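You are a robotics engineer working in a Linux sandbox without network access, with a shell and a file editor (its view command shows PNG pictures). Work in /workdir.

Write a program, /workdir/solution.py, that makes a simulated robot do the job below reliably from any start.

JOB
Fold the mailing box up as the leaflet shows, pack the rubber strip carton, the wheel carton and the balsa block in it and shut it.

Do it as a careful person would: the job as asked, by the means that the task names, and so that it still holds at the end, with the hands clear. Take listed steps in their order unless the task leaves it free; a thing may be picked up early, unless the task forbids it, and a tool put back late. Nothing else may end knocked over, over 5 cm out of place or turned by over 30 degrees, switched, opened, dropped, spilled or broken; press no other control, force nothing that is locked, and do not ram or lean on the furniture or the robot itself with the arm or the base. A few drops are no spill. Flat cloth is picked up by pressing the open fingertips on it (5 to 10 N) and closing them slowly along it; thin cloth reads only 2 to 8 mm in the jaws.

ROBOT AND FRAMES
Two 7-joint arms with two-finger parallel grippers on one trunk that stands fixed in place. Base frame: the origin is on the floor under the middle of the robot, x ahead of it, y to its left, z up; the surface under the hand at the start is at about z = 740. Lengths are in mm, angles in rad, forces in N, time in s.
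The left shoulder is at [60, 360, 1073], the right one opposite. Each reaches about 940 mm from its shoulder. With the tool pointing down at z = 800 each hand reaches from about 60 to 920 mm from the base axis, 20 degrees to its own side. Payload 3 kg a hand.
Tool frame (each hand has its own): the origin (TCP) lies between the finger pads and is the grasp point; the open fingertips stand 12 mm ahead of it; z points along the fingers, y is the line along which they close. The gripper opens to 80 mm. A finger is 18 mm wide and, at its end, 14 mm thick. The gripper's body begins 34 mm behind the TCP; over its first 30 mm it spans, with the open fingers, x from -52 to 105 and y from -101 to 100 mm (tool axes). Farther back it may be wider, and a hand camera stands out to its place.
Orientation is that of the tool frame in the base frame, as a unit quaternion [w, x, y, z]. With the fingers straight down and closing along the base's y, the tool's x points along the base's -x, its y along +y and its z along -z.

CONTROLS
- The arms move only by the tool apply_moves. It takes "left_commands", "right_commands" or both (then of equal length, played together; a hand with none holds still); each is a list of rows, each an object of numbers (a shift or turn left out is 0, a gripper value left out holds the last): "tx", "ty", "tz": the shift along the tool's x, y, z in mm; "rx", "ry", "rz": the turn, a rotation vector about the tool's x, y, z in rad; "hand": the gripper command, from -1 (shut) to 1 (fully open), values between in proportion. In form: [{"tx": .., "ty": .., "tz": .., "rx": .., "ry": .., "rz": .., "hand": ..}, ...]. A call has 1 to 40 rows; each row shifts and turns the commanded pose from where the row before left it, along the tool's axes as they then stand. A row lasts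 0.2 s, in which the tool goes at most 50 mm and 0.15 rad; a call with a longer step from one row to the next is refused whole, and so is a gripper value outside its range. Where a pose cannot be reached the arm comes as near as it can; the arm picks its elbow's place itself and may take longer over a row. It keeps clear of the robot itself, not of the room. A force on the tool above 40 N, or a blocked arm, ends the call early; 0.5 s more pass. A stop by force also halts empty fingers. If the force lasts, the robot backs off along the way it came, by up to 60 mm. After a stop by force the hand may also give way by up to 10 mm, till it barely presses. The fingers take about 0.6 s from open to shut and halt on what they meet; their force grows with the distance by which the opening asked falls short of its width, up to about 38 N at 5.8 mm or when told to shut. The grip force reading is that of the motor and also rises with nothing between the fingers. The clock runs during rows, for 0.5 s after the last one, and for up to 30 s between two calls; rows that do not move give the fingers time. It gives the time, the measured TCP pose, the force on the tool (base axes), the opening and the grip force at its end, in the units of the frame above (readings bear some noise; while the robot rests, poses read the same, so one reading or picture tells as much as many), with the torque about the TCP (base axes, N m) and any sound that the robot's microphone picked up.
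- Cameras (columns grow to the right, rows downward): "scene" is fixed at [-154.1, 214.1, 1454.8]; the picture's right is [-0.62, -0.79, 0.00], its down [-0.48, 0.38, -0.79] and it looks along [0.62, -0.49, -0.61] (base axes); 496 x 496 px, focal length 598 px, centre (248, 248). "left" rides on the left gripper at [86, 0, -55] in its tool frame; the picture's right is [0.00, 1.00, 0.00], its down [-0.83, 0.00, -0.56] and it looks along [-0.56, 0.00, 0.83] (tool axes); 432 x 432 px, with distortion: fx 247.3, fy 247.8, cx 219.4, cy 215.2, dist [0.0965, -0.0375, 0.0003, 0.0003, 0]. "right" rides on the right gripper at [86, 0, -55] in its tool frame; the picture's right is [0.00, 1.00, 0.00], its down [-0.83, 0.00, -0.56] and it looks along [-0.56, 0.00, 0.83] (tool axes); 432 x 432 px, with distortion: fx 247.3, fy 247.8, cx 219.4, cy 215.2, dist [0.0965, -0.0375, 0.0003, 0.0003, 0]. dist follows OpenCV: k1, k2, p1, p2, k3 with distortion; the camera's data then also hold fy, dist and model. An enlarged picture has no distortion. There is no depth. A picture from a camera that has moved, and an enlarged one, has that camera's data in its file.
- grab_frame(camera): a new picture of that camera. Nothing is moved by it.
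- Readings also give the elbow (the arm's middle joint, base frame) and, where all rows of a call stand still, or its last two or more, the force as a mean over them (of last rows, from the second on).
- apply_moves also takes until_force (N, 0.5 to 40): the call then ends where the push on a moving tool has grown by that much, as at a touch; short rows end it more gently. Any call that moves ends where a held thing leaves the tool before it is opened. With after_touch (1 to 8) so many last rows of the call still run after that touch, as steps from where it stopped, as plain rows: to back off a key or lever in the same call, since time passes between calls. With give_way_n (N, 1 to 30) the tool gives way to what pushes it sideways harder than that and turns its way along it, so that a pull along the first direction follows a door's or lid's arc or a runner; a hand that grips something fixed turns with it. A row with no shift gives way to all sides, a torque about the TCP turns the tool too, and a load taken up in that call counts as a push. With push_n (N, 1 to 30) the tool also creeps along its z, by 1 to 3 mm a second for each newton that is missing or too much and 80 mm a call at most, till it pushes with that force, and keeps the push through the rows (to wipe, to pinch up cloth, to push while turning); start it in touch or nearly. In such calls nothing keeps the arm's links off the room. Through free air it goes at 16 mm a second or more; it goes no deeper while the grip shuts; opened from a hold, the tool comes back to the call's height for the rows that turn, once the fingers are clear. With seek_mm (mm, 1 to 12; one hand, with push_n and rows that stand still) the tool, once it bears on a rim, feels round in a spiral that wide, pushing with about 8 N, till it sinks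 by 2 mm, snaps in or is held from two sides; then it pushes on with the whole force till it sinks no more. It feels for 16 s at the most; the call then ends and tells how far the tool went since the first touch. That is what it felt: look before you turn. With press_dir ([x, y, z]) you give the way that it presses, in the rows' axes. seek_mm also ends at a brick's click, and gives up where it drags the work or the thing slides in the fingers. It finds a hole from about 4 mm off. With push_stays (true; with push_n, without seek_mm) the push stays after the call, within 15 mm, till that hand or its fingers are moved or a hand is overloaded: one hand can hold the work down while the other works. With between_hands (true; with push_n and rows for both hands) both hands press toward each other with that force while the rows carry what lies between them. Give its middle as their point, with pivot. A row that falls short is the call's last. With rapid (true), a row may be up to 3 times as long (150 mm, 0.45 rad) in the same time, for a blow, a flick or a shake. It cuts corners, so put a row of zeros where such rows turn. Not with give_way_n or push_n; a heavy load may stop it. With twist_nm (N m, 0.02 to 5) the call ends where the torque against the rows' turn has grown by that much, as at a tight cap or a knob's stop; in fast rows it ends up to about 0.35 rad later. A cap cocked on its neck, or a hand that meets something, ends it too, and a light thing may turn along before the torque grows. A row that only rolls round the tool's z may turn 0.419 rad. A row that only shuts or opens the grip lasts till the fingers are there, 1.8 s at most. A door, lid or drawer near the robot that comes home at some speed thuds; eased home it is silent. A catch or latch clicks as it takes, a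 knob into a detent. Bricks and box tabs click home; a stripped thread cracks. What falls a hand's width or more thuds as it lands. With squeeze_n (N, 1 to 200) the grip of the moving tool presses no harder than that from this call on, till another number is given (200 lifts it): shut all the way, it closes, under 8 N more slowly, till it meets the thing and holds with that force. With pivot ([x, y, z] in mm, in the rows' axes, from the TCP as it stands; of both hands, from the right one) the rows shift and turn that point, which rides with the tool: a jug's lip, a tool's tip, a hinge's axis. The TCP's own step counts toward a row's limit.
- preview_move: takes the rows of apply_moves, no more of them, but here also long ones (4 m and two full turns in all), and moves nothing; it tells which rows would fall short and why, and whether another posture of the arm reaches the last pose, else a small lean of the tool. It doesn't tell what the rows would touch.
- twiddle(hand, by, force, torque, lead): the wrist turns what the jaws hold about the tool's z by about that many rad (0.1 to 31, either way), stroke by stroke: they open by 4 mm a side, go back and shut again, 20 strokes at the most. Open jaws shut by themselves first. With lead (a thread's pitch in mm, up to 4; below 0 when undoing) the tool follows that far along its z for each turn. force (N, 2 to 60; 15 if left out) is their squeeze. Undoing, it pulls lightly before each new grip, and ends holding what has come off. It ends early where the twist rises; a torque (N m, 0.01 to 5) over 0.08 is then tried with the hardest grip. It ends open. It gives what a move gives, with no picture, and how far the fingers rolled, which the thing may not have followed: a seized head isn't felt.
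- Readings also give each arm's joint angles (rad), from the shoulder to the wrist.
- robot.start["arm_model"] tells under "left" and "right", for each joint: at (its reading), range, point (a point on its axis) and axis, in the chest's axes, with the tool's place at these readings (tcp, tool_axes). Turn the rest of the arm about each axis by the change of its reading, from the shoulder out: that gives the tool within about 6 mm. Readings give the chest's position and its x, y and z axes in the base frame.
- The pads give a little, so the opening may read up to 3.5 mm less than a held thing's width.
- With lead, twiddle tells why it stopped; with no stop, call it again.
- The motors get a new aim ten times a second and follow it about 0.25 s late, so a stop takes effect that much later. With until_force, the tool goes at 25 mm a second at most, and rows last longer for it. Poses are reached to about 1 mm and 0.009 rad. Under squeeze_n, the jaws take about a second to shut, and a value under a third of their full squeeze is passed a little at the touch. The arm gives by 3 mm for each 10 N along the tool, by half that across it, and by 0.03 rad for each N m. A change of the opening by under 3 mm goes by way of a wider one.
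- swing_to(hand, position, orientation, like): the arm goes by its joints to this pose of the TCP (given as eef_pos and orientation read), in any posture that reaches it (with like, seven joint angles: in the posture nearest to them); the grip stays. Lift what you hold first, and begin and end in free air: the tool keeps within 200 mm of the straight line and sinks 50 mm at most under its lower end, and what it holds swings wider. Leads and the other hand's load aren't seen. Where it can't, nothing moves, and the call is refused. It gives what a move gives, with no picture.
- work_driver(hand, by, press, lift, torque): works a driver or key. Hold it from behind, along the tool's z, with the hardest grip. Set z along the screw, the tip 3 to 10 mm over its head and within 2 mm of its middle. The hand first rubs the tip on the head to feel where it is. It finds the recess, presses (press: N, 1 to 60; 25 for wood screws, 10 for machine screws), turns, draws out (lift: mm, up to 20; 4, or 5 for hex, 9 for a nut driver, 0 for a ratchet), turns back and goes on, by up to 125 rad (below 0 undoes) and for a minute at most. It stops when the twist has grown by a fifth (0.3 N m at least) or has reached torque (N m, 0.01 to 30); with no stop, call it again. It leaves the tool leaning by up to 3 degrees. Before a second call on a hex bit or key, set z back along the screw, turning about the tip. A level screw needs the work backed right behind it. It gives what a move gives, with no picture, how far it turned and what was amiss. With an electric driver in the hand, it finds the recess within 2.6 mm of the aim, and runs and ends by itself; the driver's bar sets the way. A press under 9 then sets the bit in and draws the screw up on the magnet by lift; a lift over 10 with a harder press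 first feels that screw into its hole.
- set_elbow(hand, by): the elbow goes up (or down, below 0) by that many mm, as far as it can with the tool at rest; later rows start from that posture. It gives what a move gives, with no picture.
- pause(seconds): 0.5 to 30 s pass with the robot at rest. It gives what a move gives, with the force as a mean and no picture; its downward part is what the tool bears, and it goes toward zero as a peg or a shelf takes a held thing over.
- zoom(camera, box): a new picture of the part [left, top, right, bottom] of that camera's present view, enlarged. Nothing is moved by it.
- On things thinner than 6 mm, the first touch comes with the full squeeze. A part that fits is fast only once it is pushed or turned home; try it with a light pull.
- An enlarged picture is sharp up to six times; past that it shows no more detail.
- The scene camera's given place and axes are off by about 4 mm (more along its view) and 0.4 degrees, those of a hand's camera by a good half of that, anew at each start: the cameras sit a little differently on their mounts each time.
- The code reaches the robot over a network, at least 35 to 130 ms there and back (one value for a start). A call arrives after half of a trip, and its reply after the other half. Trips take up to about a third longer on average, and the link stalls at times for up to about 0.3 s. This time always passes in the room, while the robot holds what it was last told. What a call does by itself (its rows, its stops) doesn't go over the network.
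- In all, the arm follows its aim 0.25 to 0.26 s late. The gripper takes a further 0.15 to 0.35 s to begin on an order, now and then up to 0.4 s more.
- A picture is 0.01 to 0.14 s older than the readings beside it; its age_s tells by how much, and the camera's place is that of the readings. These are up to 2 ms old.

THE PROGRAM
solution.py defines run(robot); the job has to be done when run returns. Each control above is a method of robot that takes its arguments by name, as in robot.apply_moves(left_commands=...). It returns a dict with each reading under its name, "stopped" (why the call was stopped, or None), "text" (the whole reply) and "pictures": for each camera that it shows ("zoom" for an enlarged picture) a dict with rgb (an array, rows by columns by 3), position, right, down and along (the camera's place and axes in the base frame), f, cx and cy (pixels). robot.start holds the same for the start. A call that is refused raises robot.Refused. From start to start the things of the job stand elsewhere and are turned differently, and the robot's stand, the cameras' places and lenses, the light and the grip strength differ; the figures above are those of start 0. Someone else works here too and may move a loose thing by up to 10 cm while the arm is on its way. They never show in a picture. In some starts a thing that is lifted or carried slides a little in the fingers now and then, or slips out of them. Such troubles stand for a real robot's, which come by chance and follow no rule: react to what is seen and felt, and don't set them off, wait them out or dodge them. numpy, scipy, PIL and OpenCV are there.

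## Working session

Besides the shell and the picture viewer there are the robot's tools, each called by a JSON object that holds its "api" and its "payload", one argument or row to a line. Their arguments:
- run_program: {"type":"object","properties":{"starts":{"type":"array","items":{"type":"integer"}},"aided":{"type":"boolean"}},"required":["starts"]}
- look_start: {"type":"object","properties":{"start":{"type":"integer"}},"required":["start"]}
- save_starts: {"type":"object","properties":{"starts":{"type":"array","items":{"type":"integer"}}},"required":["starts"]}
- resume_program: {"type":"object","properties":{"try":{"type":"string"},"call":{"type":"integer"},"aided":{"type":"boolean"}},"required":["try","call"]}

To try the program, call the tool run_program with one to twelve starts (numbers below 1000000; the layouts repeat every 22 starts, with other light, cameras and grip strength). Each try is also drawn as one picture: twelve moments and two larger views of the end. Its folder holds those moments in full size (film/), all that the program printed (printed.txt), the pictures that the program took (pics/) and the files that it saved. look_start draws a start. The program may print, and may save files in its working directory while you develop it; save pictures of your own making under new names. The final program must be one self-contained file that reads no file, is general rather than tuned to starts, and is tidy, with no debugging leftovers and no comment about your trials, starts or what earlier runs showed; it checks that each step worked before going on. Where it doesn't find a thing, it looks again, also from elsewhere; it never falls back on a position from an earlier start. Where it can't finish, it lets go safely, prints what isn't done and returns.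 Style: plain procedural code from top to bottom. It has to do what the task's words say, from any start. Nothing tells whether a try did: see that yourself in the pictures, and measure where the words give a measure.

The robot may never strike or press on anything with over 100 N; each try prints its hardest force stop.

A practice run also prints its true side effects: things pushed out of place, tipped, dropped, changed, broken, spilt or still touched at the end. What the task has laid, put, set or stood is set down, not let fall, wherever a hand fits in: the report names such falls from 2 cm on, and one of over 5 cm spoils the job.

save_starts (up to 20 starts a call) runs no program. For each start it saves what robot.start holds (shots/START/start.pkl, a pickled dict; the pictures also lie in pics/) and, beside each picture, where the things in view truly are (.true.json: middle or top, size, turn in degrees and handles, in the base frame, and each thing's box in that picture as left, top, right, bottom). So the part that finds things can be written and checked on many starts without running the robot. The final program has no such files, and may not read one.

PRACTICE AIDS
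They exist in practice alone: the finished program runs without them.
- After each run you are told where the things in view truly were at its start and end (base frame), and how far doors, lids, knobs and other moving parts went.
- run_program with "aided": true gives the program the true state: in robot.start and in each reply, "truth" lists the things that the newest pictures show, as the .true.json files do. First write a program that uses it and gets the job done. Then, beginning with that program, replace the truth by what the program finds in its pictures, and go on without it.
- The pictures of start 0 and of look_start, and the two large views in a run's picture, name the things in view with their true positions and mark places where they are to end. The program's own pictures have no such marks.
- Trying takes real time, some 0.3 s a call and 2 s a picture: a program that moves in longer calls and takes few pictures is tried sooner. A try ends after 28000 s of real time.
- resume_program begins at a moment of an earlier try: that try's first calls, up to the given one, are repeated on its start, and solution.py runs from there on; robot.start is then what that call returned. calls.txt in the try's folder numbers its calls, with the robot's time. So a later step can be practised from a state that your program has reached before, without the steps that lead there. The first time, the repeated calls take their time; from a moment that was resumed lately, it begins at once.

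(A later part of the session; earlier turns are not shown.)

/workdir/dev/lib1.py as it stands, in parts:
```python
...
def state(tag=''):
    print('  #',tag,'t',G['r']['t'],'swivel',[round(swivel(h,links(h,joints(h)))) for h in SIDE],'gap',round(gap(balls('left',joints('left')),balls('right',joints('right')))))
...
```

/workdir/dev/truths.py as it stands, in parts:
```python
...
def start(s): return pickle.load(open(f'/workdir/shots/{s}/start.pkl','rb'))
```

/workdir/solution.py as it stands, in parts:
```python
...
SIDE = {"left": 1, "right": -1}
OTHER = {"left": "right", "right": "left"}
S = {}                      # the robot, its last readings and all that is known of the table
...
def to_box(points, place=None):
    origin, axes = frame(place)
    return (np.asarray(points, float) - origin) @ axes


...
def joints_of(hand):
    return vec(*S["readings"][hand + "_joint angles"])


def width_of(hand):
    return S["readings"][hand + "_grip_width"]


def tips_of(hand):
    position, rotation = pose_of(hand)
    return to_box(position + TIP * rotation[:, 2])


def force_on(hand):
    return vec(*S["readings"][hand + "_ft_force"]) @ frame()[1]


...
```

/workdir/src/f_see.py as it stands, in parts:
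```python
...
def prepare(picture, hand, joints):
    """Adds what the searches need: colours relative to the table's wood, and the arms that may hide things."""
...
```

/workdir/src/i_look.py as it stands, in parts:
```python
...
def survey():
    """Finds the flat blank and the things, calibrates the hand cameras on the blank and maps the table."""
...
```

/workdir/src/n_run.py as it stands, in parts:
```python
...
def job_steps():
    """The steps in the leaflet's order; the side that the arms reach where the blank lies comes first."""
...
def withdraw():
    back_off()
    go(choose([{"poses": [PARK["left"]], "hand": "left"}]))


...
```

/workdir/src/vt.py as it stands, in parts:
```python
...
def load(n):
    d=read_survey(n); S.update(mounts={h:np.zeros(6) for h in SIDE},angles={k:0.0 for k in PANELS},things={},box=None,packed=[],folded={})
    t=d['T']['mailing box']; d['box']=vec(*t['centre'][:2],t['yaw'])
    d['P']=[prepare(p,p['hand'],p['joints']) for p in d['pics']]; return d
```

```bash
cd /workdir/src; cat j_carry.py k_fold.py l_pack.py m_lid.py n_run.py
```

```text
# ---------------------------------------------------------------- holding and shifting the box

def press_options(points, cameras=(90, -90), width=20, lean=0, toward=0, height=CARD, cost=0):
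    """Ways to hold the box down with the fingertips."""
    options = []
    for x, y in points:
        for camera in cameras:
            rotation = tool(camera, lean, toward)
            point = vec(x, y, height + half_width(rotation, UP))
            if map_at(S["table"], to_base(point)) > 20:
                touch = tips_at(point, rotation)
                options.append(dict(poses=[raised(touch, HOVER - point[2]), touch], point=point, rotation=rotation, width=width, cost=cost))
    return options


def press(hold, force=25):
    hand, touch = hold["hand"], tips_at(hold["point"], hold["rotation"])
    move(hand, [raised(touch, 55), raised(touch, 4)], grip=hold["width"])
    move(hand, [(2 * S["aim"][hand][0] - pose_of(hand)[0] - 6 * UP, touch[1])], step=1.3)
    bear_down(hand, force)


def pinch_option(sx, y, rotation, **more):
    point = vec(96.5 * sx, y, 23)
    grasp = tips_at(point, rotation)
    return dict(more, poses=[raised(grasp, HOVER - 23), grasp], point=point, rotation=rotation, sx=sx)


def pinch(option):
    """Takes a side wall between the fingers. The wall comes upright, and the box shifts to suit."""
    hand, grasp = option["hand"], tips_at(option["point"], option["rotation"])
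    move(hand, [raised(grasp, 50)], grip=34)
    move(hand, [grasp], step=25)
    set_grip(hand, 0)
    if not 1.2 < width_of(hand) < 6:
        raise RuntimeError("the side wall is not between the fingers")


def taken_cells(names):
    """The map cells under the named things and under all that is no part of the job."""
    return np.any([draw_thing(name, S["things"][name]) for name in names] + [S["clutter"][0][1] == 0], 0)


def best_places(places, costs, now):
    """The cheapest places that differ well from each other and from the present one."""
    best = [now]
    for place in places[np.argsort(costs)]:
        if len(best) < 16 and all(np.linalg.norm((place - other) * [1, 1, 2]) > 40 for other in best):
            best.append(place)
    return best[1:]


def places_for_box():
    """Places to which the box can slide without touching anything, the handiest for the arms first."""
    rim = np.vstack(cv2.findContours(draw_box(S["box"]), cv2.RETR_LIST, cv2.CHAIN_APPROX_NONE)[0])[::3, 0, ::-1]
    rim = to_box(np.c_[MAP_CORNER + CELL * rim, np.zeros(len(rim))])
    free = distance_from(taken_cells(S["things"]))

    def spread(points, places):
        c, s = cos(places[:, 2:]), sin(places[:, 2:])
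        return places[:, None, :2] + np.dstack([c * points[:, 0] - s * points[:, 1], s * points[:, 0] + c * points[:, 1]])

    places = np.stack(np.meshgrid(np.arange(360, 680, 15.0), np.arange(-330, 300, 15.0), np.arange(-30, 91, 10.0)), -1).reshape(-1, 3)
    borne = vec((-90, -80), (90, -80), (-90, 80), (90, 80), (0, 200 if S["packed"] else -120))
    places = places[map_at(S["table"], spread(borne, places)).min(1) > 12]
    least = np.minimum(map_at(free, spread(rim, S["box"][None])) - 3, 12)
    for share in np.linspace(1, 0.1, 10):
        places = places[(map_at(free, spread(rim, S["box"] + share * (places - S["box"]))) >= least).all(1)]
    middle = spread(vec((0, 110 if S["packed"] else -30)), places)[:, 0]
    cost = (((middle - [500, 0]) / [70, 150]) ** 2).sum(1) + (places[:, 2] / 30) ** 2 + (((places - S["box"]) / [300, 300, 90]) ** 2).sum(1)
    cost += (np.maximum(40 - map_at(free, spread(rim, places)).min(1), 0) / 18) ** 2
    cost += (np.maximum(300 - map_at(S["clutter"][-1][1], places), 0) / 30) ** 2
    return best_places(places, cost, S["box"])


def carry_options(place):
    options = []
    for sx in (sx for sx in SIDES if S["angles"][SIDES[sx]] > 60):
        for camera in (90, -90):
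            option = pinch_option(sx, 10, tool(camera), spare=list(PANELS))
            option["poses"] += [tips_at(option["point"], option["rotation"], S["box"] + share * (place - S["box"])) for share in (0.5, 1)]
            options.append(option)
    return options


def carry(chosen, place):
    """Slides the box to a place by a side wall."""
    go(chosen)
    glance(chosen)
    work, start = chosen[0], S["box"]
    pinch(work)
    move(work["hand"], [tips_at(work["point"], work["rotation"], start + share * (place - start)) for share in np.linspace(0.1, 1, 10)], step=20)
    S["box"] = place.copy()
    set_grip(work["hand"], 30)
    lift(work["hand"])
    find_box()


def get_ready(options_for, *arguments):
    """Brings the hands over a step's start. Where no postures reach, the box is first shifted to where some do."""
    chosen, here = choose(*options_for(*arguments)), S["box"]
    for place in places_for_box() if chosen is None else []:
        way = choose(carry_options(place))
        S["box"] = place
        suits = way and choose(*options_for(*arguments))
        S["box"] = here
        if suits:
            carry(way, place)
            chosen = choose(*options_for(*arguments))
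            break
    go(chosen)
    return chosen


# ---------------------------------------------------------------- folding the sides, ears, wings and flap

def length_of(name):
    """From a panel's crease to its far edge."""
    _, crease, outward, outline = PANELS[name]
    return ((np.array(outline) - crease) @ heading(outward)[:2]).max()


def edge_pose(name, work, out, height):
    """Shut fingertips at a height, their face at a distance outward of a panel's crease."""
    _, crease, outward, _ = PANELS[name]
    way = heading(outward)
    point = vec(*crease, height) + work["at"] * abs(heading(outward + 90)) + (out + half_width(work["rotation"], way)) * way
    return tips_at(point, work["rotation"])


def pushing_pose(name, work, angle):
    """Where the fingers stand when they have pushed a panel round to an angle."""
    if name in EARS.values():
        sx, sy = next(key for key in EARS if EARS[key] == name)
        rotation, shift = panel_frames(dict(S["angles"], **{name: angle}))[name]
        fingers, away = work["rotation"], -rotation[:, 2] * [1, 1, 0]
        corner = sum(half * fingers[:, k] * np.clip(3 * fingers[:, k] @ away, -1, 1) for k, half in ((0, 9), (1, 13.3)))
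        return tips_at(rotation @ vec(124 * sx, 108.6 * sy, 0) + shift + corner * [1, 1, 0], fingers)
    length = length_of(name)
    if angle > 90:
        return edge_pose(name, work, (length - 11) * cos(angle) - 0.5 * sin(angle), 1.5 + (length - 11) * sin(angle) + 0.5 * cos(angle))
    return edge_pose(name, work, length * cos(angle) + 1.5 * sin(angle) - np.interp(angle, [40, 60, 90], [6, 3, 2]),
                     max(length * sin(angle) - np.interp(angle, [40, 60, 90], [7, 10, 11]), 2))


def fold_options(name):
    """The ways to push a panel round with one hand while the other holds the box down."""
    (x, y), outward = PANELS[name][1:3]
    if name in EARS.values():
        works = [dict(rotation=tool(camera, lean, camera + 180), cost=1.5 * lean) for camera in (90, -90, 0, 180) for lean in (0, 20)]
        holds = (press_options([(0, -0.8 * y)]) + press_options([(0, 148 if y < 0 else -105)], cost=5)
                 + press_options([(0, 245)], cost=20))
    elif name in SIDES.values():
        works = [dict(at=at, rotation=tool(camera), cost=15 * (camera % 180 == 0)) for at in (-62, 62) for camera in (90, -90, outward + 180)]
        holds = press_options([(-x / 8, -52), (-x / 8, 52)], width=44) + press_options([(-0.6 * x, -58), (-0.6 * x, 58)], cost=25)
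    elif name in WINGS.values():
        works = [dict(at=181, rotation=tool(-90)), dict(at=243, rotation=tool(90))]
        holds = (press_options([(-x / 4, 245)], [90], lean=25, toward=90) + press_options([(-0.63 * x, 255)], [90], cost=10)
                 + press_options([(-0.63 * x, 168)], [-90], cost=10) + press_options([(-0.63 * x, 152)], [-90], cost=30))
    else:
        works = [dict(at=at, rotation=tool(camera)) for at in (-58, 58) for camera in (90, 90 - 90 * np.sign(at))]
        holds = sum((press_options([(at, 185)], [90 - 90 * np.sign(at)]) + press_options([(at, 163)], [-90], cost=25) for at in (-58, 58)), [])
    for work in works:
        if name in EARS.values() or S["angles"][name] > 0:
            first = pushing_pose(name, work, max(S["angles"][name], 0) - 16)
        else:
            first = edge_pose(name, work, length_of(name) + 13, 1)
        hover = raised(first, TABLE + HOVER + TIP - first[0][2])
        work.update(poses=[hover, first, pushing_pose(name, work, 90), pushing_pose(name, work, 155)], spare=[name])
    return works, holds


def feel_edge(name, work, length):
    """Slides the fingertips in just above the table till they bear on a panel's edge. Gives its distance and their height."""
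    hand, way = work["hand"], heading(PANELS[name][2])
    move(hand, [edge_pose(name, work, length + 13, 60), edge_pose(name, work, length + 13, 4)], grip=0)
    move(hand, [edge_pose(name, work, length + 9, 2.5)], step=3)
    height = 1.2 - 0.7 * (tips_of(hand)[2] - 2.5)
    for out in np.arange(length + 3, length - 14, -4):
        move(hand, [edge_pose(name, work, out, height)], step=2.5)
        if force_on(hand) @ way > 3.5:
            found = out + (pose_of(hand)[0] - S["aim"][hand][0]) @ frame()[1] @ way
            return np.clip(found, length - 4, length + 3), height
        height += 0.6 * (1.2 - tips_of(hand)[2])
    raise RuntimeError(f"the edge of the {name} was not felt")


def raise_edge(name, work):
    """Lifts a flat panel by its edge, so that it stays up far enough for the fingers to get behind it."""
    hand = work["hand"]
    for bite in (6.5, 8, 8):
        length, height = feel_edge(name, work, length_of(name))
        arc = [edge_pose(name, work, (length - bite) * cos(angle), (length - bite + 3) * sin(angle) + height)
               for angle in (0, 3, 7, 13, 20, 27, 34, 42)]
        move(hand, arc[:6], step=5)
        if force_on(hand) @ heading(PANELS[name][2]) > 2.5:
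            move(hand, arc[6:] + [edge_pose(name, work, length + 4, length / 2), edge_pose(name, work, length + 6, 5)], step=9)
            move(hand, [edge_pose(name, work, length + 3, height + 1), edge_pose(name, work, length - 3, height + 1)], step=3)
            return
        move(hand, [edge_pose(name, work, length + 13, length / 2)], step=12)
    raise RuntimeError(f"the {name} slips off the fingers")


def stand_up(name, wanted):
    """Folds a panel over so far that it springs back to the wanted angle, and further if it then stands too low."""
    for _ in range(3):
        chosen = work, hold = get_ready(fold_options, name)
        hand, begin = work["hand"], max(S["angles"][name] - 16, -16 if name in EARS.values() else 14)
        top = min(S["folded"].get(name, 15 + wanted / 0.66 + (-1 if name in EARS.values() else 2.5)), 176)
        glance(chosen)
        press(hold)
        if begin == 14:
            raise_edge(name, work)
        else:
            move(hand, [raised(pushing_pose(name, work, begin), 50), pushing_pose(name, work, begin)], grip=0)
        move(hand, [pushing_pose(name, work, angle) for angle in np.r_[begin:50:7, max(begin, 50):top - 6:13]], step=12)
        move(hand, [pushing_pose(name, work, top)], step=3)
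        call("pause", seconds=10)
        move(hand, [pushing_pose(name, work, angle) for angle in (130, 105, 80, 62)], step=20)
        S["angles"][name] = 45.0
        lift(hand)
        lift(hold["hand"])
        S["angles"][name] = standing_angle(glance(chosen)[0], name)
        if S["angles"][name] > wanted - 4:
            return
        if S["angles"][name] > 0:
            S["folded"][name] = top + 0.8 * (wanted - S["angles"][name]) / 0.66
    raise RuntimeError(f"the {name} does not stay up")


# ---------------------------------------------------------------- rolling the front wall

def roll_point(front, top, inner, along):
    """A point along the inner wall, outward of the front crease and up, with the three creases at these angles."""
    angles = np.cumsum([front, top, inner])
    return vec(45, 6.7, along) @ np.c_[cos(angles), sin(angles)] + [0, 1.5]


def jaw_pose(work, out, height, width=0, lean=0):
    """Jaws that close across the front wall, the inner finger's far face at a distance outward of the front crease."""
    rotation = turn(heading(0), lean) @ work["rotation"]
    return tips_at(vec(work["at"], -79 - out, height) - (width / 2 + 13.3) * turn(heading(0), lean)[:, 1], rotation)


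def roll_options():
    works = [dict(at=at, rotation=tool(camera), cost=abs(at) / 2, spare=["front wall", "wall top", "inner wall"])
             for at in (-25, -5, 5, 25) for camera in (0, 180)]
    for work in works:
        work["poses"] = [jaw_pose(work, 109, HOVER), jaw_pose(work, 109, 1), jaw_pose(work, 0, 85, 44), jaw_pose(work, -40, 6, 44)]
    return works, [pinch_option(sx, 50, tool(90, 15, 90), spare=[SIDES[sx]]) for sx in SIDES]


def roll_front_wall():
    """Brings the front wall up, rolls its top and the inner wall over the ears and presses the tabs home."""
    chosen = work, hold = get_ready(roll_options)
    hand, clicks = work["hand"], S["clicks"]
    glance(chosen)
    pinch(hold)
    bear_down(hold["hand"], 22)
    length, height = feel_edge("front wall", work, 95.5)
    shapes = (0, 0, 0), (2, 1, 1), (5, 2, 1), (9, 3, 2), (16, 5, 4), (28, 9, 7), (42, 13, 10), (54, 16, 12)
    edge = np.array([roll_point(*shape, length - 51.7) for shape in shapes])
    move(hand, [jaw_pose(work, out - bite, up + height - 1.8) for (out, up), bite in zip(edge, (4.5, 4.5, 4.5, 4, 3.5, 3, 2.5, 2.5))], step=9)
    move(hand, [jaw_pose(work, *point) for point in (edge[6] - [0, 4], edge[5] - [0, 5], (length + 3, edge[4, 1]), (length + 3, 16))], step=20)
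    move(hand, [jaw_pose(work, out - 2, up - 11) for out, up in edge[4:]], step=14)
    set_grip(hand, 44)
    S["angles"].update({"front wall": 52.0, "wall top": 55.0, "inner wall": 34.0})
    shapes = (77, 20, 10, 34), (81, 35, 13, 33), (83, 52, 16, 32), (85, 66, 22, 32), (86, 76, 30, 32)
    move(hand, [jaw_pose(work, *roll_point(*shape), 44, lean) for shape, lean in zip(shapes, (4, 4, 0, 0, -4))], step=8)
    move(hand, [jaw_pose(work, out, up, 44) for out, up in ((-37, 34), (-39, 27), (-40, 18), (-40, 6))], step=6)
    move(hand, [jaw_pose(work, -16.3, 6)], step=2, grip=0, rest=5)
    if not 5 < width_of(hand) < 12:
        raise RuntimeError("the inner wall did not fold down")
    set_grip(hand, 30)
    move(hand, [jaw_pose(work, -16.3, 60)])
    move(hand, [jaw_pose(work, -16.3, 52)], grip=0, rest=3)
    move(hand, [jaw_pose(work, -16.3, 41.5)], step=2, rest=2)
    lift(hand)
    set_grip(hold["hand"], 30)
    lift(hold["hand"])
    if S["clicks"] == clicks:
        raise RuntimeError("the tabs did not click home")
    S["angles"].update({"front wall": 89.0, "wall top": 87.0, "inner wall": 94.0})
    S["angles"].update(dict.fromkeys([*SIDES.values(), EARS[-1, -1], EARS[1, -1]], 89.0))


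# ---------------------------------------------------------------- packing

GRASP = 7.0                 # fingertip height at which a thing is taken
CARRY = 56.0                # how far it is lifted to pass over the box's walls


def between(start, end, share):
    return start[0] + share * (end[0] - start[0]), start[1] @ Rotation.from_rotvec(share * rotation_vector(start[1].T @ end[1])).as_matrix()


def transfer_option(name, rotation, place, final, height, **more):
    """A way to take a thing with the tool turned so in the thing's frame, and to set it down at a place and level."""
    point = vec(0, 0, GRASP + half_width(rotation, UP))
    grasp, put = tips_at(point, rotation, S["things"][name]), tips_at(point + final * UP, rotation, place)
    way = [between(raised(grasp, height), raised(put, height - final), share) for share in (0, 0.33, 0.67, 1)]
    turned = np.degrees(np.linalg.norm(rotation_vector(grasp[1].T @ put[1])))
    poses = [raised(grasp, HOVER), grasp, *way, put]
    return [dict(more, poses=poses, point=point, rotation=rotation, place=place, height=height, cost=more.get("cost", 0) + turned / 10)] * int(turned < 160)


def pack_options(name):
    x, y, _ = to_base((*THINGS[name][1], 0))
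    return sum((transfer_option(name, tool(camera), vec(x, y, S["box"][2] + yaw), CARD, CARRY, spare=[name, "bottom"])
                for camera in (0, 180) for yaw in (0, 180)), []), None


def fetch_options(name, place):
    """Ways to move a thing on the table; the hand may lean to reach far, and may span a short thing's length."""
    cameras = (0, 180, 90, -90) if THINGS[name][0][0] < 72 else (0, 180, 25, -25, 155, -155)
    return sum((transfer_option(name, tool(camera, lean, camera + 180), place, 0, 34, spare=[name], cost=lean + 20 * (camera % 180 != 0))
                for camera in cameras for lean in (0, 18, 30)), []), None


def places_for_thing(name):
    """Free places near a thing, the handiest first."""
    now = S["things"][name]
    places = now + np.stack(np.meshgrid(np.arange(-240, 241, 15), np.arange(-240, 241, 15), [-45, 0, 45]), -1).reshape(-1, 3)
    free = distance_from(taken_cells(set(S["things"]) - {name}) | draw_box(S["box"]))
    places = places[(map_at(free, places) > 55) & (map_at(S["table"], places) > 48)]
    reach = np.min([np.hypot(places[:, 0] - 60, places[:, 1] - 360 * side) for side in SIDE.values()], 0)
    cost = np.linalg.norm((places - now) * [1, 1, 0.5], axis=1) + 3 * np.maximum(reach - 720, 0)
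    return best_places(places, cost + 2 * np.maximum(80 - map_at(free, places), 0) + 2 * np.maximum(150 - map_at(S["clutter"][-1][1], places), 0), now)


def transfer(name, work):
    """Takes the thing under the hovering hand and sets it down at the option's place."""
    hand, before, put = work["hand"], S["things"][name], work["poses"][-1]
    place = search_thing(name, [take_picture(hand)], before, 160, 2)
    if place is None:
        find_thing(name, [look_from(before[:2], 440, BASE)])
        raise RuntimeError(f"the {name} is not where it was")
    place[2] = before[2] + (place[2] - before[2] + 90) % 180 - 90
    S["things"][name] = place
    if np.linalg.norm(place - before) > 20:
        raise RuntimeError(f"the {name} has moved")
    width = THINGS[name][0][int(abs(work["rotation"][1, 1]) > 0.5)]
    grasp = tips_at(work["point"], work["rotation"], place)
    move(hand, [raised(grasp, 28)], grip=min(width + 20 + 40 * abs(work["rotation"][0, 1]), 80))
    if move(hand, [grasp], step=5, until_force=5):
        raise RuntimeError(f"the fingers met something beside the {name}")
    set_grip(hand, 0)
    if abs(width_of(hand) - width + 1.5) > 4:
        raise RuntimeError(f"the {name} is not between the fingers")
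    move(hand, [raised(grasp, work["height"]), work["poses"][-2]], step=30)
    move(hand, [raised(put, 14)], step=15)
    if width_of(hand) < width - 6:
        raise RuntimeError(f"the {name} has slipped out")
    move(hand, [raised(put, -5)], step=3, until_force=3)
    set_grip(hand, min(width + 6, 80))
    lift(hand)
    S["things"][name] = work["place"]


def pack(name):
    """Packs a thing. One that an upright hand cannot take where it lies is first moved to a handier place."""
    here = S["things"][name]
    for place in places_for_thing(name) if choose(*pack_options(name)) is None else []:
        way = choose(*fetch_options(name, place))
        S["things"][name] = place
        suits = way and choose(*pack_options(name))
        S["things"][name] = here
        if suits:
            go(way)
            transfer(name, way[0])
            break
    transfer(name, get_ready(pack_options, name)[0])
    del S["things"][name]
    S["packed"].append(name)


# ---------------------------------------------------------------- the lid

def shut_lid():
    pass


# ---------------------------------------------------------------- the job

def job_steps():
    """The steps in the leaflet's order; the side that the arms reach where the blank lies comes first."""
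    sides = sorted(SIDES.values(), key=lambda name: choose(*fold_options(name)) is None)
    return ([(f"fold up the {name}", stand_up, name, 88) for name in sides]
            + [(f"fold in the {name}", stand_up, name, 91 if sy < 0 else 97) for (_, sy), name in EARS.items()]
            + [("roll in the front wall", roll_front_wall)]
            + [(f"pack the {name}", pack, name) for name in THINGS]
            + [(f"crease the {name}", stand_up, name, 91) for name in WINGS.values()]
            + [("crease the flap", stand_up, "flap", 100), ("shut the lid", shut_lid)])


def attempt(title, step, *arguments):
    """Does a step, and after a mishap backs off, looks again and repeats it. Tells whether it got done."""
    for failures in range(5):
        S["failures"] = failures
        try:
            if failures:
                back_off()
                if step is not survey:
                    find_box()
            step(*arguments)
            return True
        except (RuntimeError, S["robot"].Refused) as mishap:
            print(f"{title}: {mishap}")
    return False


def withdraw():
    back_off()
    go(choose([{"poses": [PARK["left"]], "hand": "left"}]))


def run(robot):
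    S.update(robot=robot, readings=dict(robot.start), clicks=0, box=None, things={}, packed=[], folded={},
             angles=dict.fromkeys(PANELS, 0.0), mounts={hand: np.zeros(6) for hand in SIDE}, clutter=[(275, np.zeros(MAP_SHAPE))])
    S["aim"] = {hand: pose_of(hand) for hand in SIDE}
    steps = job_steps() if attempt("find the box and the things", survey) else [("the whole job", None)]
    while steps and steps[0][1] and attempt(*steps[0]):
        steps.pop(0)
    try:
        withdraw()
    except (RuntimeError, robot.Refused) as mishap:
        print(f"withdraw the hands: {mishap}")
    print("Not done: " + ", ".join(title for title, *_ in steps) if steps else "The box is packed and shut.")
```

```bash
cd /workdir/src; cat x_survey.py dry.py dry.sh vt.py ld.py fake.py why.py; ls ../runs | tail -40; cat ../dev/truths.py
```

```text
import pickle
def snap(hand,tag):
    r=call('grab_frame',camera=hand); p=dict(r['pictures'][hand]); p['joints']={h:joints_of(h) for h in SIDE}; p['hand']=hand; p['tag']=tag; p['width']=width_of(hand)
    S['log'].append(p)
    for t in r.get('truth',[]): S['T'][t['name']]=t
def view_option(point,camera,height,place,lean=21,cost=0,hand=None):
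    R=tool(camera,lean,camera+180)
    o={'poses':[tips_at(vec(*point,height)-R@vec(86,0,-55-TIP),R,place)],'cost':cost}
    if hand: o['hand']=hand
    return o
def run(robot):
    S.update(robot=robot,readings=dict(robot.start),clicks=0,box=None,things={},angles={n:0.0 for n in PANELS},clutter=[(280,np.zeros(MAP_SHAPE))],log=[],T={})
    for t in robot.start.get('truth',[]): S['T'][t['name']]=t
    S['aim']={h:pose_of(h) for h in SIDE}
    for h in SIDE: lift(h,340)
    Z=(0,0,0)
    a,b=choose([view_option((560,230),90,560,Z,hand='left')],[view_option((560,-270),-90,560,Z,hand='right')]); go(a,b)
    snap('left','high'); snap('right','high')
    t=S['T']['mailing box']; S['box']=vec(*t['centre'][:2],t['yaw'])
    for h,y,cams in (('left',90,(90,)),('left',210,(0,180)),('right',-70,(-90,)),('right',-230,(0,180))):
        if 1:
            try:
                go(*choose([view_option((x,y+d),c,440,None,hand=h,cost=abs(x)/20+abs(d)/20) for c in cams for x in (0,-70,70) for d in (0,70,-70)])); snap(h,'close')
            except RuntimeError as e: print(h,cams,e)
    print('t',S['readings']['t'])
    pickle.dump(dict(pics=S['log'],T=S['T']),open('survey.pkl','wb'))
import sys,time; sys.path.insert(0,'/workdir/src')
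exec(open('/workdir/src/vt.py').read())
def go(c):
    if c is None: raise RuntimeError('infeasible')
def carry(way,place): print('\n    carry',way[0]['hand'][0],way[0]['sx'],place,end=' '); S['box']=place
def transfer(name,w):
    if w['height']<50: print('\n    fetch',S['things'][name],w['place'],short(w),w['cost'].round(),end=' ')
    S['things'][name]=w['place']
def short(o): return o['hand'][0]+str(round(np.degrees(np.arctan2(*o['rotation'][1::-1,0]))))+(f"@{o['at']}" if 'at' in o else '')+(f"@{o['point'][1]:.0f}" if 'point' in o else '') if 'rotation' in o else '-'
for n in [int(a) for a in sys.argv[1:]] or LAY:
    d=load(n); S['box']=d['box']; t0=time.time()
    for name in THINGS:
        t=d['T'][name]; S['things'][name]=vec(*t['centre'][:2],t['yaw'])
    map_table(d['P']); print('\n==',n,S['box'],end=' ')
    for title,step,*a in job_steps():
        f={stand_up:fold_options,roll_front_wall:roll_options,pack:pack_options,shut_lid:globals().get('lid_options')}[step]
        if f is None: continue
        if step is pack:
            try: pack(*a); print(a[0][:2],end=' | ')
            except RuntimeError: print('\n    FAIL',title,S['things'].pop(a[0]),end=' '); S['packed'].append(a[0])
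            continue
        try: w,h=get_ready(f,*a[:1]); print(''.join(x[0] for x in title.split()[-3:] if x not in('the','up','in')),short(w),short(h),end=' | ')
        except RuntimeError: print('\n    FAIL',title,S['things'].get(a[0]) if a else '',end=' ')
        if step is stand_up: S['angles'][a[0]]=a[1]
        if step is pack: del S['things'][a[0]]; S['packed'].append(a[0])
        if step is roll_front_wall: S["angles"].update({"front wall": 89.0, "wall top": 87.0, "inner wall": 94.0})
    print(round(time.time()-t0),'s',flush=True)
cd /workdir/src; export OMP_NUM_THREADS=1 OPENBLAS_NUM_THREADS=1; (python3 dry.py $1 > /tmp/d1.txt 2>&1 &  python3 dry.py $2 > /tmp/d2.txt 2>&1; wait); cat /tmp/d1.txt /tmp/d2.txt
from ld import *
ns=globals()
for f in 'a_base b_arm c_model d_plan e_move f_see g_find h_things i_look j_carry k_fold l_pack m_lid n_run'.split():
    try: exec(open(f'/workdir/src/{f}.py').read(),ns)
    except FileNotFoundError: pass
np.set_printoptions(precision=2,suppress=True,linewidth=170)
LAY=sorted(int(f.split('_start')[1].split('/')[0]) for f in glob.glob('/workdir/runs/*/survey.pkl')); LAY=sorted(set(LAY))
def load(n):
    d=read_survey(n); S.update(mounts={h:np.zeros(6) for h in SIDE},angles={k:0.0 for k in PANELS},things={},box=None,packed=[],folded={})
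    t=d['T']['mailing box']; d['box']=vec(*t['centre'][:2],t['yaw'])
    d['P']=[prepare(p,p['hand'],p['joints']) for p in d['pics']]; return d
import pickle,glob,numpy as np,cv2
def read_survey(n):
    f=sorted(glob.glob(f'/workdir/runs/*_start{n}/survey.pkl'))[-1]; return pickle.load(open(f,'rb'))
def save(rows,f='/tmp/a.png',scale=1):
    W=max(sum(i.shape[1] for i in r) for r in rows)
    im=np.vstack([np.pad(np.hstack(r),((0,0),(0,W-sum(i.shape[1] for i in r)),(0,0))) for r in rows])
    cv2.imwrite(f,cv2.resize(im,None,fx=scale,fy=scale,interpolation=cv2.INTER_AREA if scale<1 else cv2.INTER_CUBIC)[...,::-1])
# a kinematic stand-in for the robot, to try planning offline
import sys; sys.path.insert(0,'/workdir/dev')
from truths import *
class Fake:
    class Refused(Exception): pass
    def __init__(s,n,ns):
        s.start=start(n); s.ns=ns; s.r={k:v for k,v in s.start.items() if k!='pictures'}; s.start['truth']=list(truth(n).values()); s.n=0; s.log=[]
    def put(s,h,q):
        ns=s.ns; F=ns['link_frames'](h,q)[7]; x,y,z,w=ns['Rotation'].from_matrix(F[:3,:3]).as_quat()
        s.r.update({h+'_joint angles':list(q),h+'_eef_pos':list(F[:3,3]),h+'_orientation':[w,x,y,z]})
    def rep(s): return dict(s.r,stopped=None,text='',pictures={'left':{},'right':{}})
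    def swing_to(s,hand,position,orientation,like): s.put(hand,np.array(like)); s.log.append(hand[0]); s.r['t']+=2; return s.rep()
    def grab_frame(s,camera): return s.rep()
    def apply_moves(s,**k):
        ns=s.ns
        for h in ('left','right'):
            q=np.array(s.r[h+'_joint angles']); F=ns['link_frames'](h,q)[7]; p,R=F[:3,3],F[:3,:3]
            for row in k.get(h+'_commands',[]):
                p=p+R@[row.get(a,0) for a in('tx','ty','tz')]; R=R@ns['Rotation'].from_rotvec([row.get(a,0) for a in('rx','ry','rz')]).as_matrix(); q,ok=ns['joints_for'](h,(p,R),q); s.r['t']+=0.2
                if not ok: print('unreached',h,p)
            s.put(h,q)
        return s.rep()
import sys,time; sys.path.insert(0,'/workdir/src')
exec(open('/workdir/src/vt.py').read())
def bare():
    S.update(mounts={h:np.zeros(6) for h in SIDE},angles={k:0.0 for k in PANELS},things={},box=vec(480,-100,0),packed=[],folded={},clutter=[],table=np.full(MAP_SHAPE,99.))
def name(o): return str(round(np.degrees(np.arctan2(*o['rotation'][1::-1,0]))))+(f"@{o['at']}" if 'at' in o else '')+(f"@{o['point'][0]:.0f},{o['point'][1]:.0f}" if 'point' in o else '')
def why(works,holds):
    for h in SIDE:
        W=[(o,postures(h,o)) for o in works]; H=[(o,postures(OTHER[h],o)) for o in holds]
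        print(' worker',h,[(name(o),round(max([w[0] for w in p],default=-99))) for o,p in W]); print('   holder',[(name(o),round(max([w[0] for w in p],default=-99))) for o,p in H])
        for o,p in W:
            if p: print('     ',name(o),[round(max([arm_gap(a[2][:,None],b[2]) for a in p for b in q],default=-99)) for _,q in H])
017_start9
018_start9
019_start9
020_start9
021_start11
021_start9
022_start9
023_start9
024_start9
025_start9
026_start9
027_start9
028_start9
029_start9
030_start9
031_start9
032_start9
033_start9
034_start9
035_start9
036_start9
037_start9
038_start9
039_start9
040_start9
041_start9
042_start9
043_start0
043_start17
043_start9
044_start1
044_start10
044_start11
044_start2
044_start3
044_start4
044_start5
044_start6
044_start7
044_start8
import json,glob,pickle,numpy as np
def truth(s):
    T={}
    for f in glob.glob(f'/workdir/shots/{s}/pics/*.true.json'):
        for t in json.load(open(f))['things']: T[t['name']]=t
    return T
def start(s): return pickle.load(open(f'/workdir/shots/{s}/start.pkl','rb'))
```

```bash
cd /workdir; ls runs/044_start1 runs/042_start9; head -12 runs/042_start9/calls.txt; python3 -c "
import pickle
d=pickle.load(open('runs/044_start1/survey.pkl','rb'))
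for k,v in d['T'].items(): print(k,v)
" | cut -c1-330
```

```text
runs/042_start9:
calls.txt
film
film.png
pics
printed.txt
solution.py

runs/044_start1:
calls.txt
film
film.png
pics
printed.txt
solution.py
survey.pkl
1 2.6 s swing_to
2 6.3 s swing_to
3 6.4 s grab_frame
4 8.8 s apply_moves
5 10.7 s apply_moves
6 11.7 s apply_moves
7 13.1 s apply_moves
8 15.3 s apply_moves
9 17.2 s apply_moves
10 18.6 s apply_moves
11 20.2 s apply_moves
12 23.5 s apply_moves
mailing box {'name': 'mailing box', 'centre': [621.0, 83.0, 741.0], 'size': [193.0, 158.0, 3.0], 'yaw': 15.0, 'tilt': 0, 'foot_top_z': [740.0, 743.0]}
rubber strip carton {'name': 'rubber strip carton', 'centre': [818.0, -62.0, 754.0], 'size': [70.0, 45.0, 28.0], 'yaw': 15.0, 'tilt': 0, 'foot_top_z': [740.0, 768.0]}
mailing box inside {'name': 'mailing box inside', 'top': [620.0, 85.0, 743.0], 'size': [166.0, 121.0], 'yaw': 15.0}
wheel carton {'name': 'wheel carton', 'centre': [897.0, -212.0, 753.0], 'size': [55.0, 45.0, 26.0], 'yaw': -26.0, 'tilt': 0, 'foot_top_z': [740.0, 766.0]}
balsa block {'name': 'balsa block', 'centre': [766.0, -232.0, 752.0], 'size': [75.0, 35.0, 25.0], 'yaw': 70.0, 'tilt': 0, 'foot_top_z': [740.0, 765.0]}
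mailing box lid {'name': 'mailing box lid', 'centre': [568.0, 275.0, 741.0], 'moves': 'turns', 'axis': [0.96, 0.27, 0.0], 'pivot': [588.0, 203.0, 741.0], 'now': 0.0, 'shut_open': [90.0, 0.0]}
mailing box right lid wing {'name': 'mailing box right lid wing', 'centre': [672.0, 306.0, 741.0], 'handles': [[681.0, 319.0, 741.0]], 'moves': 'turns', 'axis': [0.27, -0.96, 0.0], 'pivot': [656.0, 299.0, 741.0], 'now': 0.0, 'shut_open': [90.0, 0.0]}
mailing box back wall {'name': 'mailing box back wall', 'centre': [594.0, 182.0, 741.0], 'moves': 'turns', 'axis': [0.96, 0.27, 0.0], 'pivot': [600.0, 160.0, 741.0], 'now': -0.0, 'shut_open': [90.0, 0.0]}
mailing box right back ear {'name': 'mailing box right back ear', 'centre': [708.0, 213.0, 741.0], 'handles': [[699.0, 230.0, 741.0]], 'moves': 'turns', 'axis': [0.96, 0.27, 0.0], 'pivot': [716.0, 188.0, 741.0], 'now': 0.0, 'shut_open': [90.0, 0.0]}
box leaflet {'name': 'box leaflet', 'centre': [812.0, 371.0, 873.0], 'size': [420.0, 193.0, 265.0], 'yaw': -50.0, 'tilt': 0, 'foot_top_z': [740.0, 1005.0]}
mailing box lid flap {'name': 'mailing box lid flap', 'centre': [543.0, 363.0, 741.0], 'handles': [[540.0, 374.0, 741.0]], 'moves': 'turns', 'axis': [0.96, 0.27, 0.0], 'pivot': [548.0, 346.0, 741.0], 'now': 0.0, 'shut_open': [90.0, 0.0]}
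mailing box left lid wing {'name': 'mailing box left lid wing', 'centre': [462.0, 248.0, 741.0], 'handles': [[448.0, 255.0, 741.0]], 'moves': 'turns', 'axis': [-0.27, 0.96, 0.0], 'pivot': [479.0, 250.0, 741.0], 'now': 0.0, 'shut_open': [90.0, 0.0]}
mailing box right side {'name': 'mailing box right side', 'centre': [736.0, 115.0, 741.0], 'moves': 'turns', 'axis': [0.27, -0.96, 0.0], 'pivot': [714.0, 109.0, 741.0], 'now': 0.0, 'shut_open': [90.0, 0.0]}
mailing box left back ear {'name': 'mailing box left back ear', 'centre': [479.0, 149.0, 741.0], 'handles': [[483.0, 170.0, 741.0]], 'moves': 'turns', 'axis': [0.96, 0.27, 0.0], 'pivot': [485.0, 124.0, 741.0], 'now': 0.0, 'shut_open': [90.0, 0.0]}
mailing box left front ear {'name': 'mailing box left front ear', 'centre': [534.0, -49.0, 741.0], 'handles': [[549.0, -68.0, 741.0]], 'moves': 'turns', 'axis': [-0.96, -0.27, 0.0], 'pivot': [526.0, -21.0, 741.0], 'now': -0.0, 'shut_open': [90.0, 0.0]}
mailing box left side {'name': 'mailing box left side', 'centre': [506.0, 52.0, 741.0], 'moves': 'turns', 'axis': [-0.27, 0.96, 0.0], 'pivot': [528.0, 58.0, 741.0], 'now': 0.0, 'shut_open': [90.0, 0.0]}
mailing box front wall {'name': 'mailing box front wall', 'centre': [648.0, -15.0, 741.0], 'moves': 'turns', 'axis': [-0.96, -0.27, 0.0], 'pivot': [642.0, 7.0, 741.0], 'now': -0.0, 'shut_open': [90.0, 0.0]}
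mailing box wall top {'name': 'mailing box wall top', 'centre': [655.0, -40.0, 741.0], 'moves': 'turns', 'axis': [-0.96, -0.27, 0.0], 'pivot': [654.0, -36.0, 741.0], 'now': -0.0, 'shut_open': [90.0, 0.0]}
mailing box right front ear {'name': 'mailing box right front ear', 'centre': [763.0, 15.0, 741.0], 'handles': [[765.0, -8.0, 741.0]], 'moves': 'turns', 'axis': [-0.96, -0.27, 0.0], 'pivot': [756.0, 43.0, 741.0], 'now': -0.0, 'shut_open': [90.0, 0.0]}
mailing box inner wall {'name': 'mailing box inner wall', 'centre': [662.0, -64.0, 741.0], 'handles': [[665.0, -78.0, 741.0]], 'moves': 'turns', 'axis': [-0.96, -0.27, 0.0], 'pivot': [656.0, -43.0, 741.0], 'now': 0.0, 'shut_open': [90.0, 0.0]}
propeller unit {'name': 'propeller unit', 'centre': [397.0, 467.0, 771.0], 'size': [96.0, 48.0, 22.0], 'yaw': -45.0, 'tilt': 0, 'foot_top_z': [760.0, 782.0]}
thumb nut {'name': 'thumb nut', 'centre': [462.0, 493.0, 751.0], 'size': [20.0, 20.0, 13.0], 'yaw': 135.0, 'tilt': 0, 'foot_top_z': [745.0, 758.0]}
fuselage {'name': 'fuselage', 'centre': [349.0, 632.0, 797.0], 'size': [70.0, 193.0, 101.0], 'yaw': -45.0, 'tilt': 0, 'foot_top_z': [747.0, 848.0]}
wing strut {'name': 'wing strut', 'centre': [486.0, 556.0, 775.0], 'size': [3.0, 23.0, 60.0], 'yaw': -45.0, 'tilt': 0, 'foot_top_z': [745.0, 805.0]}
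tail fin {'name': 'tail fin', 'centre': [515.0, 535.0, 770.0], 'size': [3.0, 35.0, 51.0], 'yaw': -45.0, 'tilt': 2, 'foot_top_z': [745.0, 796.0]}
wing pylon {'name': 'wing pylon', 'centre': [422.0, 532.0, 756.0], 'size': [12.0, 34.0, 22.0], 'yaw': -45.0, 'tilt': 0, 'foot_top_z': [745.0, 767.0]}
```

```bash
cd /workdir; cat dev/e18.py; tail -40 runs/042_start9/printed.txt | cut -c1-250
```

```text
def rep(tag):
    T={t['name'].replace('mailing box ',''):t for t in G['last'].get('truth',[])}
    print(tag,G['B'][1].T@force('left'),' '.join(f"{SHORT[k]}={T[k]['now']:.0f}" for k in ('back wall','lid','left lid wing','right lid wing','lid flap') if k in T),inbox(T['mailing box']['centre']) if 'mailing box' in T else '',T.get('mailing box',{}).get('tilt'))
def run(robot):
    init(robot); G['B']=(V(511,-62,740),Rz(1))
    RH=lean(-90,25); R=face(90); h='left'
    r=rate([tipat(0,290,5,R),lid_pose(50,35,125,20),lid_pose(78,54,120,25)],[tipat(0,-76,52,RH)]); print(r)
    swing_like('right',tipat(0,-76,130,RH),r['right']); frame('right'); swing_like('left',tipat(0,295,110,R),r['left'])
    press('right',0,-72,RH,f=20,z=48); state(); frame('scene')
    P=lambda y,z: tipat(0,y+9,z,R)
    move(left=[P(284,60),P(284,3.5)],grip=0); move(left=P(270.5,3.5),step=3); rep('touch')
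    for g in ((4,8,12),(17,22),(27,32),(37,)):
        move(left=[P(124+145*C(a),3.5+145*S(a)) for a in g],step=12); rep(g)
    move(left=[P(262,80),P(282,45),P(284,6)],step=25); rep('rest')
    move(left=P(270,6),step=10); rep('under')
    for b,l,s,t in ((2,15,120,10),(14,19,120,18),(24,22,120,25),(35,25,120,25),(50,35,120,25),(62,43,120,25),(72,48,120,25),(78,54,120,25)):
        if b+l<65:
            g=b+l; p=V(79,1.5)+45*V(C(b),S(b))+148*V(C(g),S(g)); Q=lean(90,t)
            move(left=tipat(0,*(p+V(9*C(t),-9*S(t))-22*V(S(t),C(t))),Q),step=20)
        else: move(left=lid_pose(b,l,s,t),step=20)
        rep((b,l))
    state(); frame('right'); rise('right',15); move(right=tipat(0,-190,110,RH)); rep('free'); frame('scene')
    for b,l in ((80,60),(80,66),(80,75),(79,84),(78,90),(80,92),(85,91),(90,90),(90,92)):
        move(left=lid_pose(b,l,120,25),step=6); rep((b,l))
    wait(20); rep('held')
    for z in (3,6,10,20,60):
        move(left=lid_pose(90,90,120,25,push=-z),step=10); rep(z)
    wait(20); rep('later'); watch('right',(0,-60,50),90)
{'score': 85, 'gap': 56, 'margin': np.float64(0.61), 'sw': (35, 35), 'left': array([-0.8,  0.8,  0.9,  2.4, -1.2,  0.6, -0.4]), 'right': array([-0.8,  0.8,  0.9,  2.4, -0.7,  0.3, -0.9])}
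swing right 0.1 took 1.3 None 0.01
swing left 0.0 took 1.9 None 0.03
press r p=[ -0.  -77.1  62. ] F=[-4.4  1.5 17.1] w=0.0 
  #  t 555.6 swivel [33, 34] gap 291
touch [-0.4  7.1  0.9] LID=0 LW=100 RW=86 FL=93 [-0. -1.  2.] 0
(4, 8, 12) [ 1.1  6.7 -0.1] LID=6 LW=100 RW=86 FL=93 [-0. -2.  1.] 0
(17, 22) [-0.7  9.2  2.5] LID=12 LW=100 RW=86 FL=99 [-0. -2.  1.] 0
(27, 32) [0.5 8.3 3.3] LID=21 LW=100 RW=86 FL=99 [-0. -2.  1.] 0
(37,) [0.4 6.7 4.2] LID=30 LW=100 RW=86 FL=99 [-0. -2.  1.] 0
rest [ 0.4  0.1 -0.3] LID=6 LW=100 RW=86 FL=87 [-0. -2.  1.] 0
under [-1.9  1.8  0.7] LID=6 LW=100 RW=86 FL=93 [-0. -2.  1.] 0
(2, 15) [1.3 8.3 1.2] LID=13 LW=100 RW=86 FL=92 [ 0.9 -3.   1. ] 0
(14, 19) [1.2 3.8 0.9] BW=5 LID=28 LW=100 RW=86 FL=87 [ 0.9 -4.   1. ] 0
(24, 22) [-0.8  2.   0.8] BW=14 LID=33 LW=100 RW=86 FL=87 [ 0.9 -4.   1. ] 0
(35, 25) [-0.3 -0.3 -0.5] BW=21 LID=41 LW=100 RW=86 FL=87 [ 0.9 -3.   2. ] 1
(50, 35) [-0.5  0.9 -0.6] BW=21 LID=69 LW=100 RW=86 FL=87 [ 0.9 -3.   1. ] 0
(62, 43) [-0.9  1.   1.2] LID=88 LW=100 RW=86 FL=87 [ 0.9 -3.   1. ] 0
  stopped: stopped in row 2 (left hand): the force on the tool passed its limit at 46 N (the readings are from after the stop); the commanded pose is now the measured one
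(72, 48) [ 1.3 -0.5 -1. ] BW=3 LID=37 LW=100 FL=86 [ 2.9 -7.1  1. ] 0
(78, 54) [1.1 1.  0.4] BW=3 LID=37 LW=100 RW=87 [ 2.9 -7.1  1. ] 0
  #  t 575.6 swivel [45, 33] gap 57
free [ 0.9  1.2 -1.2] BW=3 LID=37 LW=100 [ 2.9 -7.1  1. ] 0
(80, 60) [0.1 1.3 0.1] BW=3 LID=37 LW=100 [ 2.9 -7.1  1. ] 0
(80, 66) [-0.1 -0.3 -0.1] BW=3 LID=37 LW=100 [ 2.9 -7.1  1. ] 0
(80, 75) [0.  0.3 0.2] BW=3 LID=37 LW=100 [ 2.9 -7.1  1. ] 0
(79, 84) [-0.9 -0.4  0.7] BW=3 LID=37 LW=100 [ 2.9 -7.1  1. ] 0
(78, 90) [-0.7  0.5 -0.8] BW=3 LID=37 LW=100 [ 2.9 -7.1  1. ] 0
(80, 92) [-0.4  0.2  1.2] BW=3 LID=37 LW=100 [ 2.9 -7.1  1. ] 0
(85, 91) [0.4 0.5 0.6] BW=3 LID=37 LW=100 [ 2.9 -7.1  1. ] 0
(90, 90) [ 0.5  0.5 -0.3] BW=3 LID=37 LW=100 [ 2.9 -7.1  1. ] 0
(90, 92) [-0.5 -0.5 -1.1] BW=3 LID=37 LW=100 [ 2.9 -7.1  1. ] 0
held [ 1.3 -0.1 -0.6] BW=3 LID=37 LW=100 [ 2.9 -7.1  1. ] 0
3 [ 0.7 -0.2 -0.3] BW=3 LID=37 LW=100 [ 2.9 -7.1  1. ] 0
6 [ 0.3  0.5 -0.5] BW=3 LID=37 LW=100 [ 2.9 -7.1  1. ] 0
10 [-0.3 -0.8 -0.1] BW=3 LID=37 LW=100 [ 2.9 -7.1  1. ] 0
20 [ 0.6 -0.1  0.6] BW=3 LID=37 LW=100 [ 2.9 -7.1  1. ] 0
60 [-0.  -0.2 -0.2] BW=3 LID=37 LW=100 [ 2.9 -7.1  1. ] 0
later [-0.3 -0.2  0.2] BW=3 LID=37 LW=100 [ 2.9 -7.1  1. ] 0
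```

```bash
cd /workdir/src; cat > x_dev.py <<'EOF'


# ================================================================ development overlay
import pickle, base64, zlib, time, traceback
np.set_printoptions(precision=1, suppress=True, linewidth=200)
D = dict(n=0, T={}, pics=[], step=0, verbose=True, resume=None, stop=None)
SH = {'left side': 'LS', 'right side': 'RS', 'left front ear': 'LF', 'right front ear': 'RF', 'left back ear': 'LB', 'right back ear': 'RB',
      'front wall': 'FW', 'wall top': 'WT', 'inner wall': 'IW', 'back wall': 'BW', 'lid': 'LID', 'left lid wing': 'LW', 'right lid wing': 'RW', 'lid flap': 'FL'}
def log(*a):
    D.setdefault('log', []).append(f"[{D['n']} {S['readings']['t']:.0f}s] " + ' '.join(str(x) for x in a))
    open('log.txt', 'a').write(D['log'][-1] + '\n')
def angs():
    return ' '.join(f"{v}{D['T']['mailing box ' + k]['now']:.0f}" for k, v in SH.items() if 'mailing box ' + k in D['T'] and abs(D['T']['mailing box ' + k]['now']) > 1.5)
def boxerr():
    t = D['T'].get('mailing box')
    if t is None or S['box'] is None: return ''
    return f"box off {to_box(t['centre'])[:2]} yaw {t['yaw'] - S['box'][2]:.1f} z {t['centre'][2] - 741:.0f} tilt {t['tilt']}"
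def short(o): return o['hand'][0] + (str(round(np.degrees(np.arctan2(*o['rotation'][1::-1, 0])))) + (f"@{o['at']}" if 'at' in o else '') + (f"@{o['point'][0]:.0f},{o['point'][1]:.0f}" if 'point' in o else '') if 'rotation' in o else '-')
_call = call
def call(control, **a):
    r = _call(control, **a); D['n'] += 1
    for t in r.get('truth') or []: D['T'][t['name']] = t
    if r['stopped']: log('STOP', control, r['stopped'][:110])
    for line in r['text'].split('\n'):
        if 'heard' in line: log('SOUND', line[:100])
    if D['verbose'] and control in ('apply_moves', 'pause') and S['box'] is not None:
        h = next((k[:-9] for k in a if k.endswith('_commands')), D.get('h', 'left')); D['h'] = h
        log('   .', h[0], 'tips', tips_of(h), 'F', force_on(h), f'w {width_of(h):.1f}', '| other F', force_on(OTHER[h]), '|', angs(), '|', boxerr())
    return r
_take = take_picture
def take_picture(hand):
    p = dict(call("grab_frame", camera=hand)["pictures"][hand]); j = {arm: joints_of(arm) for arm in SIDE}
    D['pics'].append(dict(p, hand=hand, joints=j, n=D['n'], T=dict(D['T']), box=None if S['box'] is None else S['box'].copy(), angles=dict(S['angles']), mounts=dict(S['mounts']), things=dict(S['things'])))
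    return prepare(p, hand, j)
_go = go
def go(options):
    if options: log('go', *[short(o) for o in options])
    _go(options)
_fit = fit_box
def fit_box(pictures, calibrate=False):
    before = S['box'].copy(); ok = _fit(pictures, calibrate); log('fit', ok, S['fit'], 'moved', S['box'] - before, boxerr()); return ok
_sa = standing_angle
def standing_angle(picture, name):
    a = _sa(picture, name); log('angle', name, a, f"score {S['score']:.2f}", '|', angs()); return a
_st = search_thing
def search_thing(name, pictures, middle, reach, cell):
    p = _st(name, pictures, middle, reach, cell); t = D['T'].get(name)
    log('thing', name, p, f"score {S['score']:.2f}", '' if t is None or p is None else f"err {p[:2] - t['centre'][:2]} {(p[2] - t['yaw'] + 90) % 180 - 90:.0f}"); return p
_carry = carry
def carry(chosen, place):
    log('CARRY', S['box'], place); _carry(chosen, place)
_attempt = attempt
def attempt(title, step, *a):
    if D['stop'] is not None and D['step'] >= D['stop']: return False
    log('=====', D['step'], title); t0 = time.process_time()
    ok = _attempt(title, step, *a); D['step'] += 1
    log('done' if ok else 'FAILED', title, f'cpu {time.process_time() - t0:.0f}', angs(), boxerr())
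    pickle.dump(dict(S={k: v for k, v in S.items() if k not in ('robot', 'readings')}, n=D['n'], step=D['step'], T=D['T'], done=D.setdefault('done', []) + [title]), open(f"state{D['step']:02d}.pkl", 'wb'))
    D['done'].append(title)
    if step is survey: pickle.dump(dict(pics=D['pics'], T=D['T']), open('survey.pkl', 'wb'))
    return ok
_print = print
def print(*a):
    log('PRINT', *a); _print(f"[{D['n']}]", *a)
_run = run
def run(robot):
    for t in robot.start.get('truth') or []: D['T'][t['name']] = t
    try:
        if D['resume'] is None: _run(robot)
        else:
            st = pickle.loads(zlib.decompress(base64.b64decode(D['resume'])))
            S.update(st['S'], robot=robot, readings=dict(robot.start)); D.update(n=st['n'], step=st['step'], T=st['T'], done=st['done'])
            if 'experiment' in globals(): experiment()
            else:
                steps = [s for s in job_steps() if s[0] not in D['done']]
                while steps and attempt(*steps[0]): steps.pop(0)
                withdraw(); print('left:', [s[0] for s in steps])
    except Exception:
        print(traceback.format_exc()[-900:])
    pickle.dump(D['pics'], open('pics.pkl', 'wb'))
    _print('t', S['readings']['t'], angs())
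EOF
cat > mkd <<'EOF'
#!/usr/bin/env python3
# mkd [state.pkl] [extra files]: builds the dev solution
import sys,pickle,zlib,base64
src=''.join(open(f'/workdir/src/{f}.py').read() for f in 'a_base b_arm c_model d_plan e_move f_see g_find h_things i_look j_carry k_fold l_pack m_lid n_run x_dev'.split())
for a in sys.argv[1:]:
    if a.endswith('.pkl'):
        raw=open(a,'rb').read(); st=pickle.loads(raw); print('resume at call',st['n'],'after',st['done'][-1])
        src+=f"\nD['resume']={base64.b64encode(zlib.compress(raw)).decode()!r}\n"
    elif a.endswith('.py'): src+=open(a).read()
    else: src+='\n'+a+'\n'
open('/workdir/solution.py','w').write(src); compile(src,'s','exec')
EOF
chmod +x mkd; ./mkd; wc /workdir/solution.py
```

```text
 1419  9181 71330 /workdir/solution.py
```

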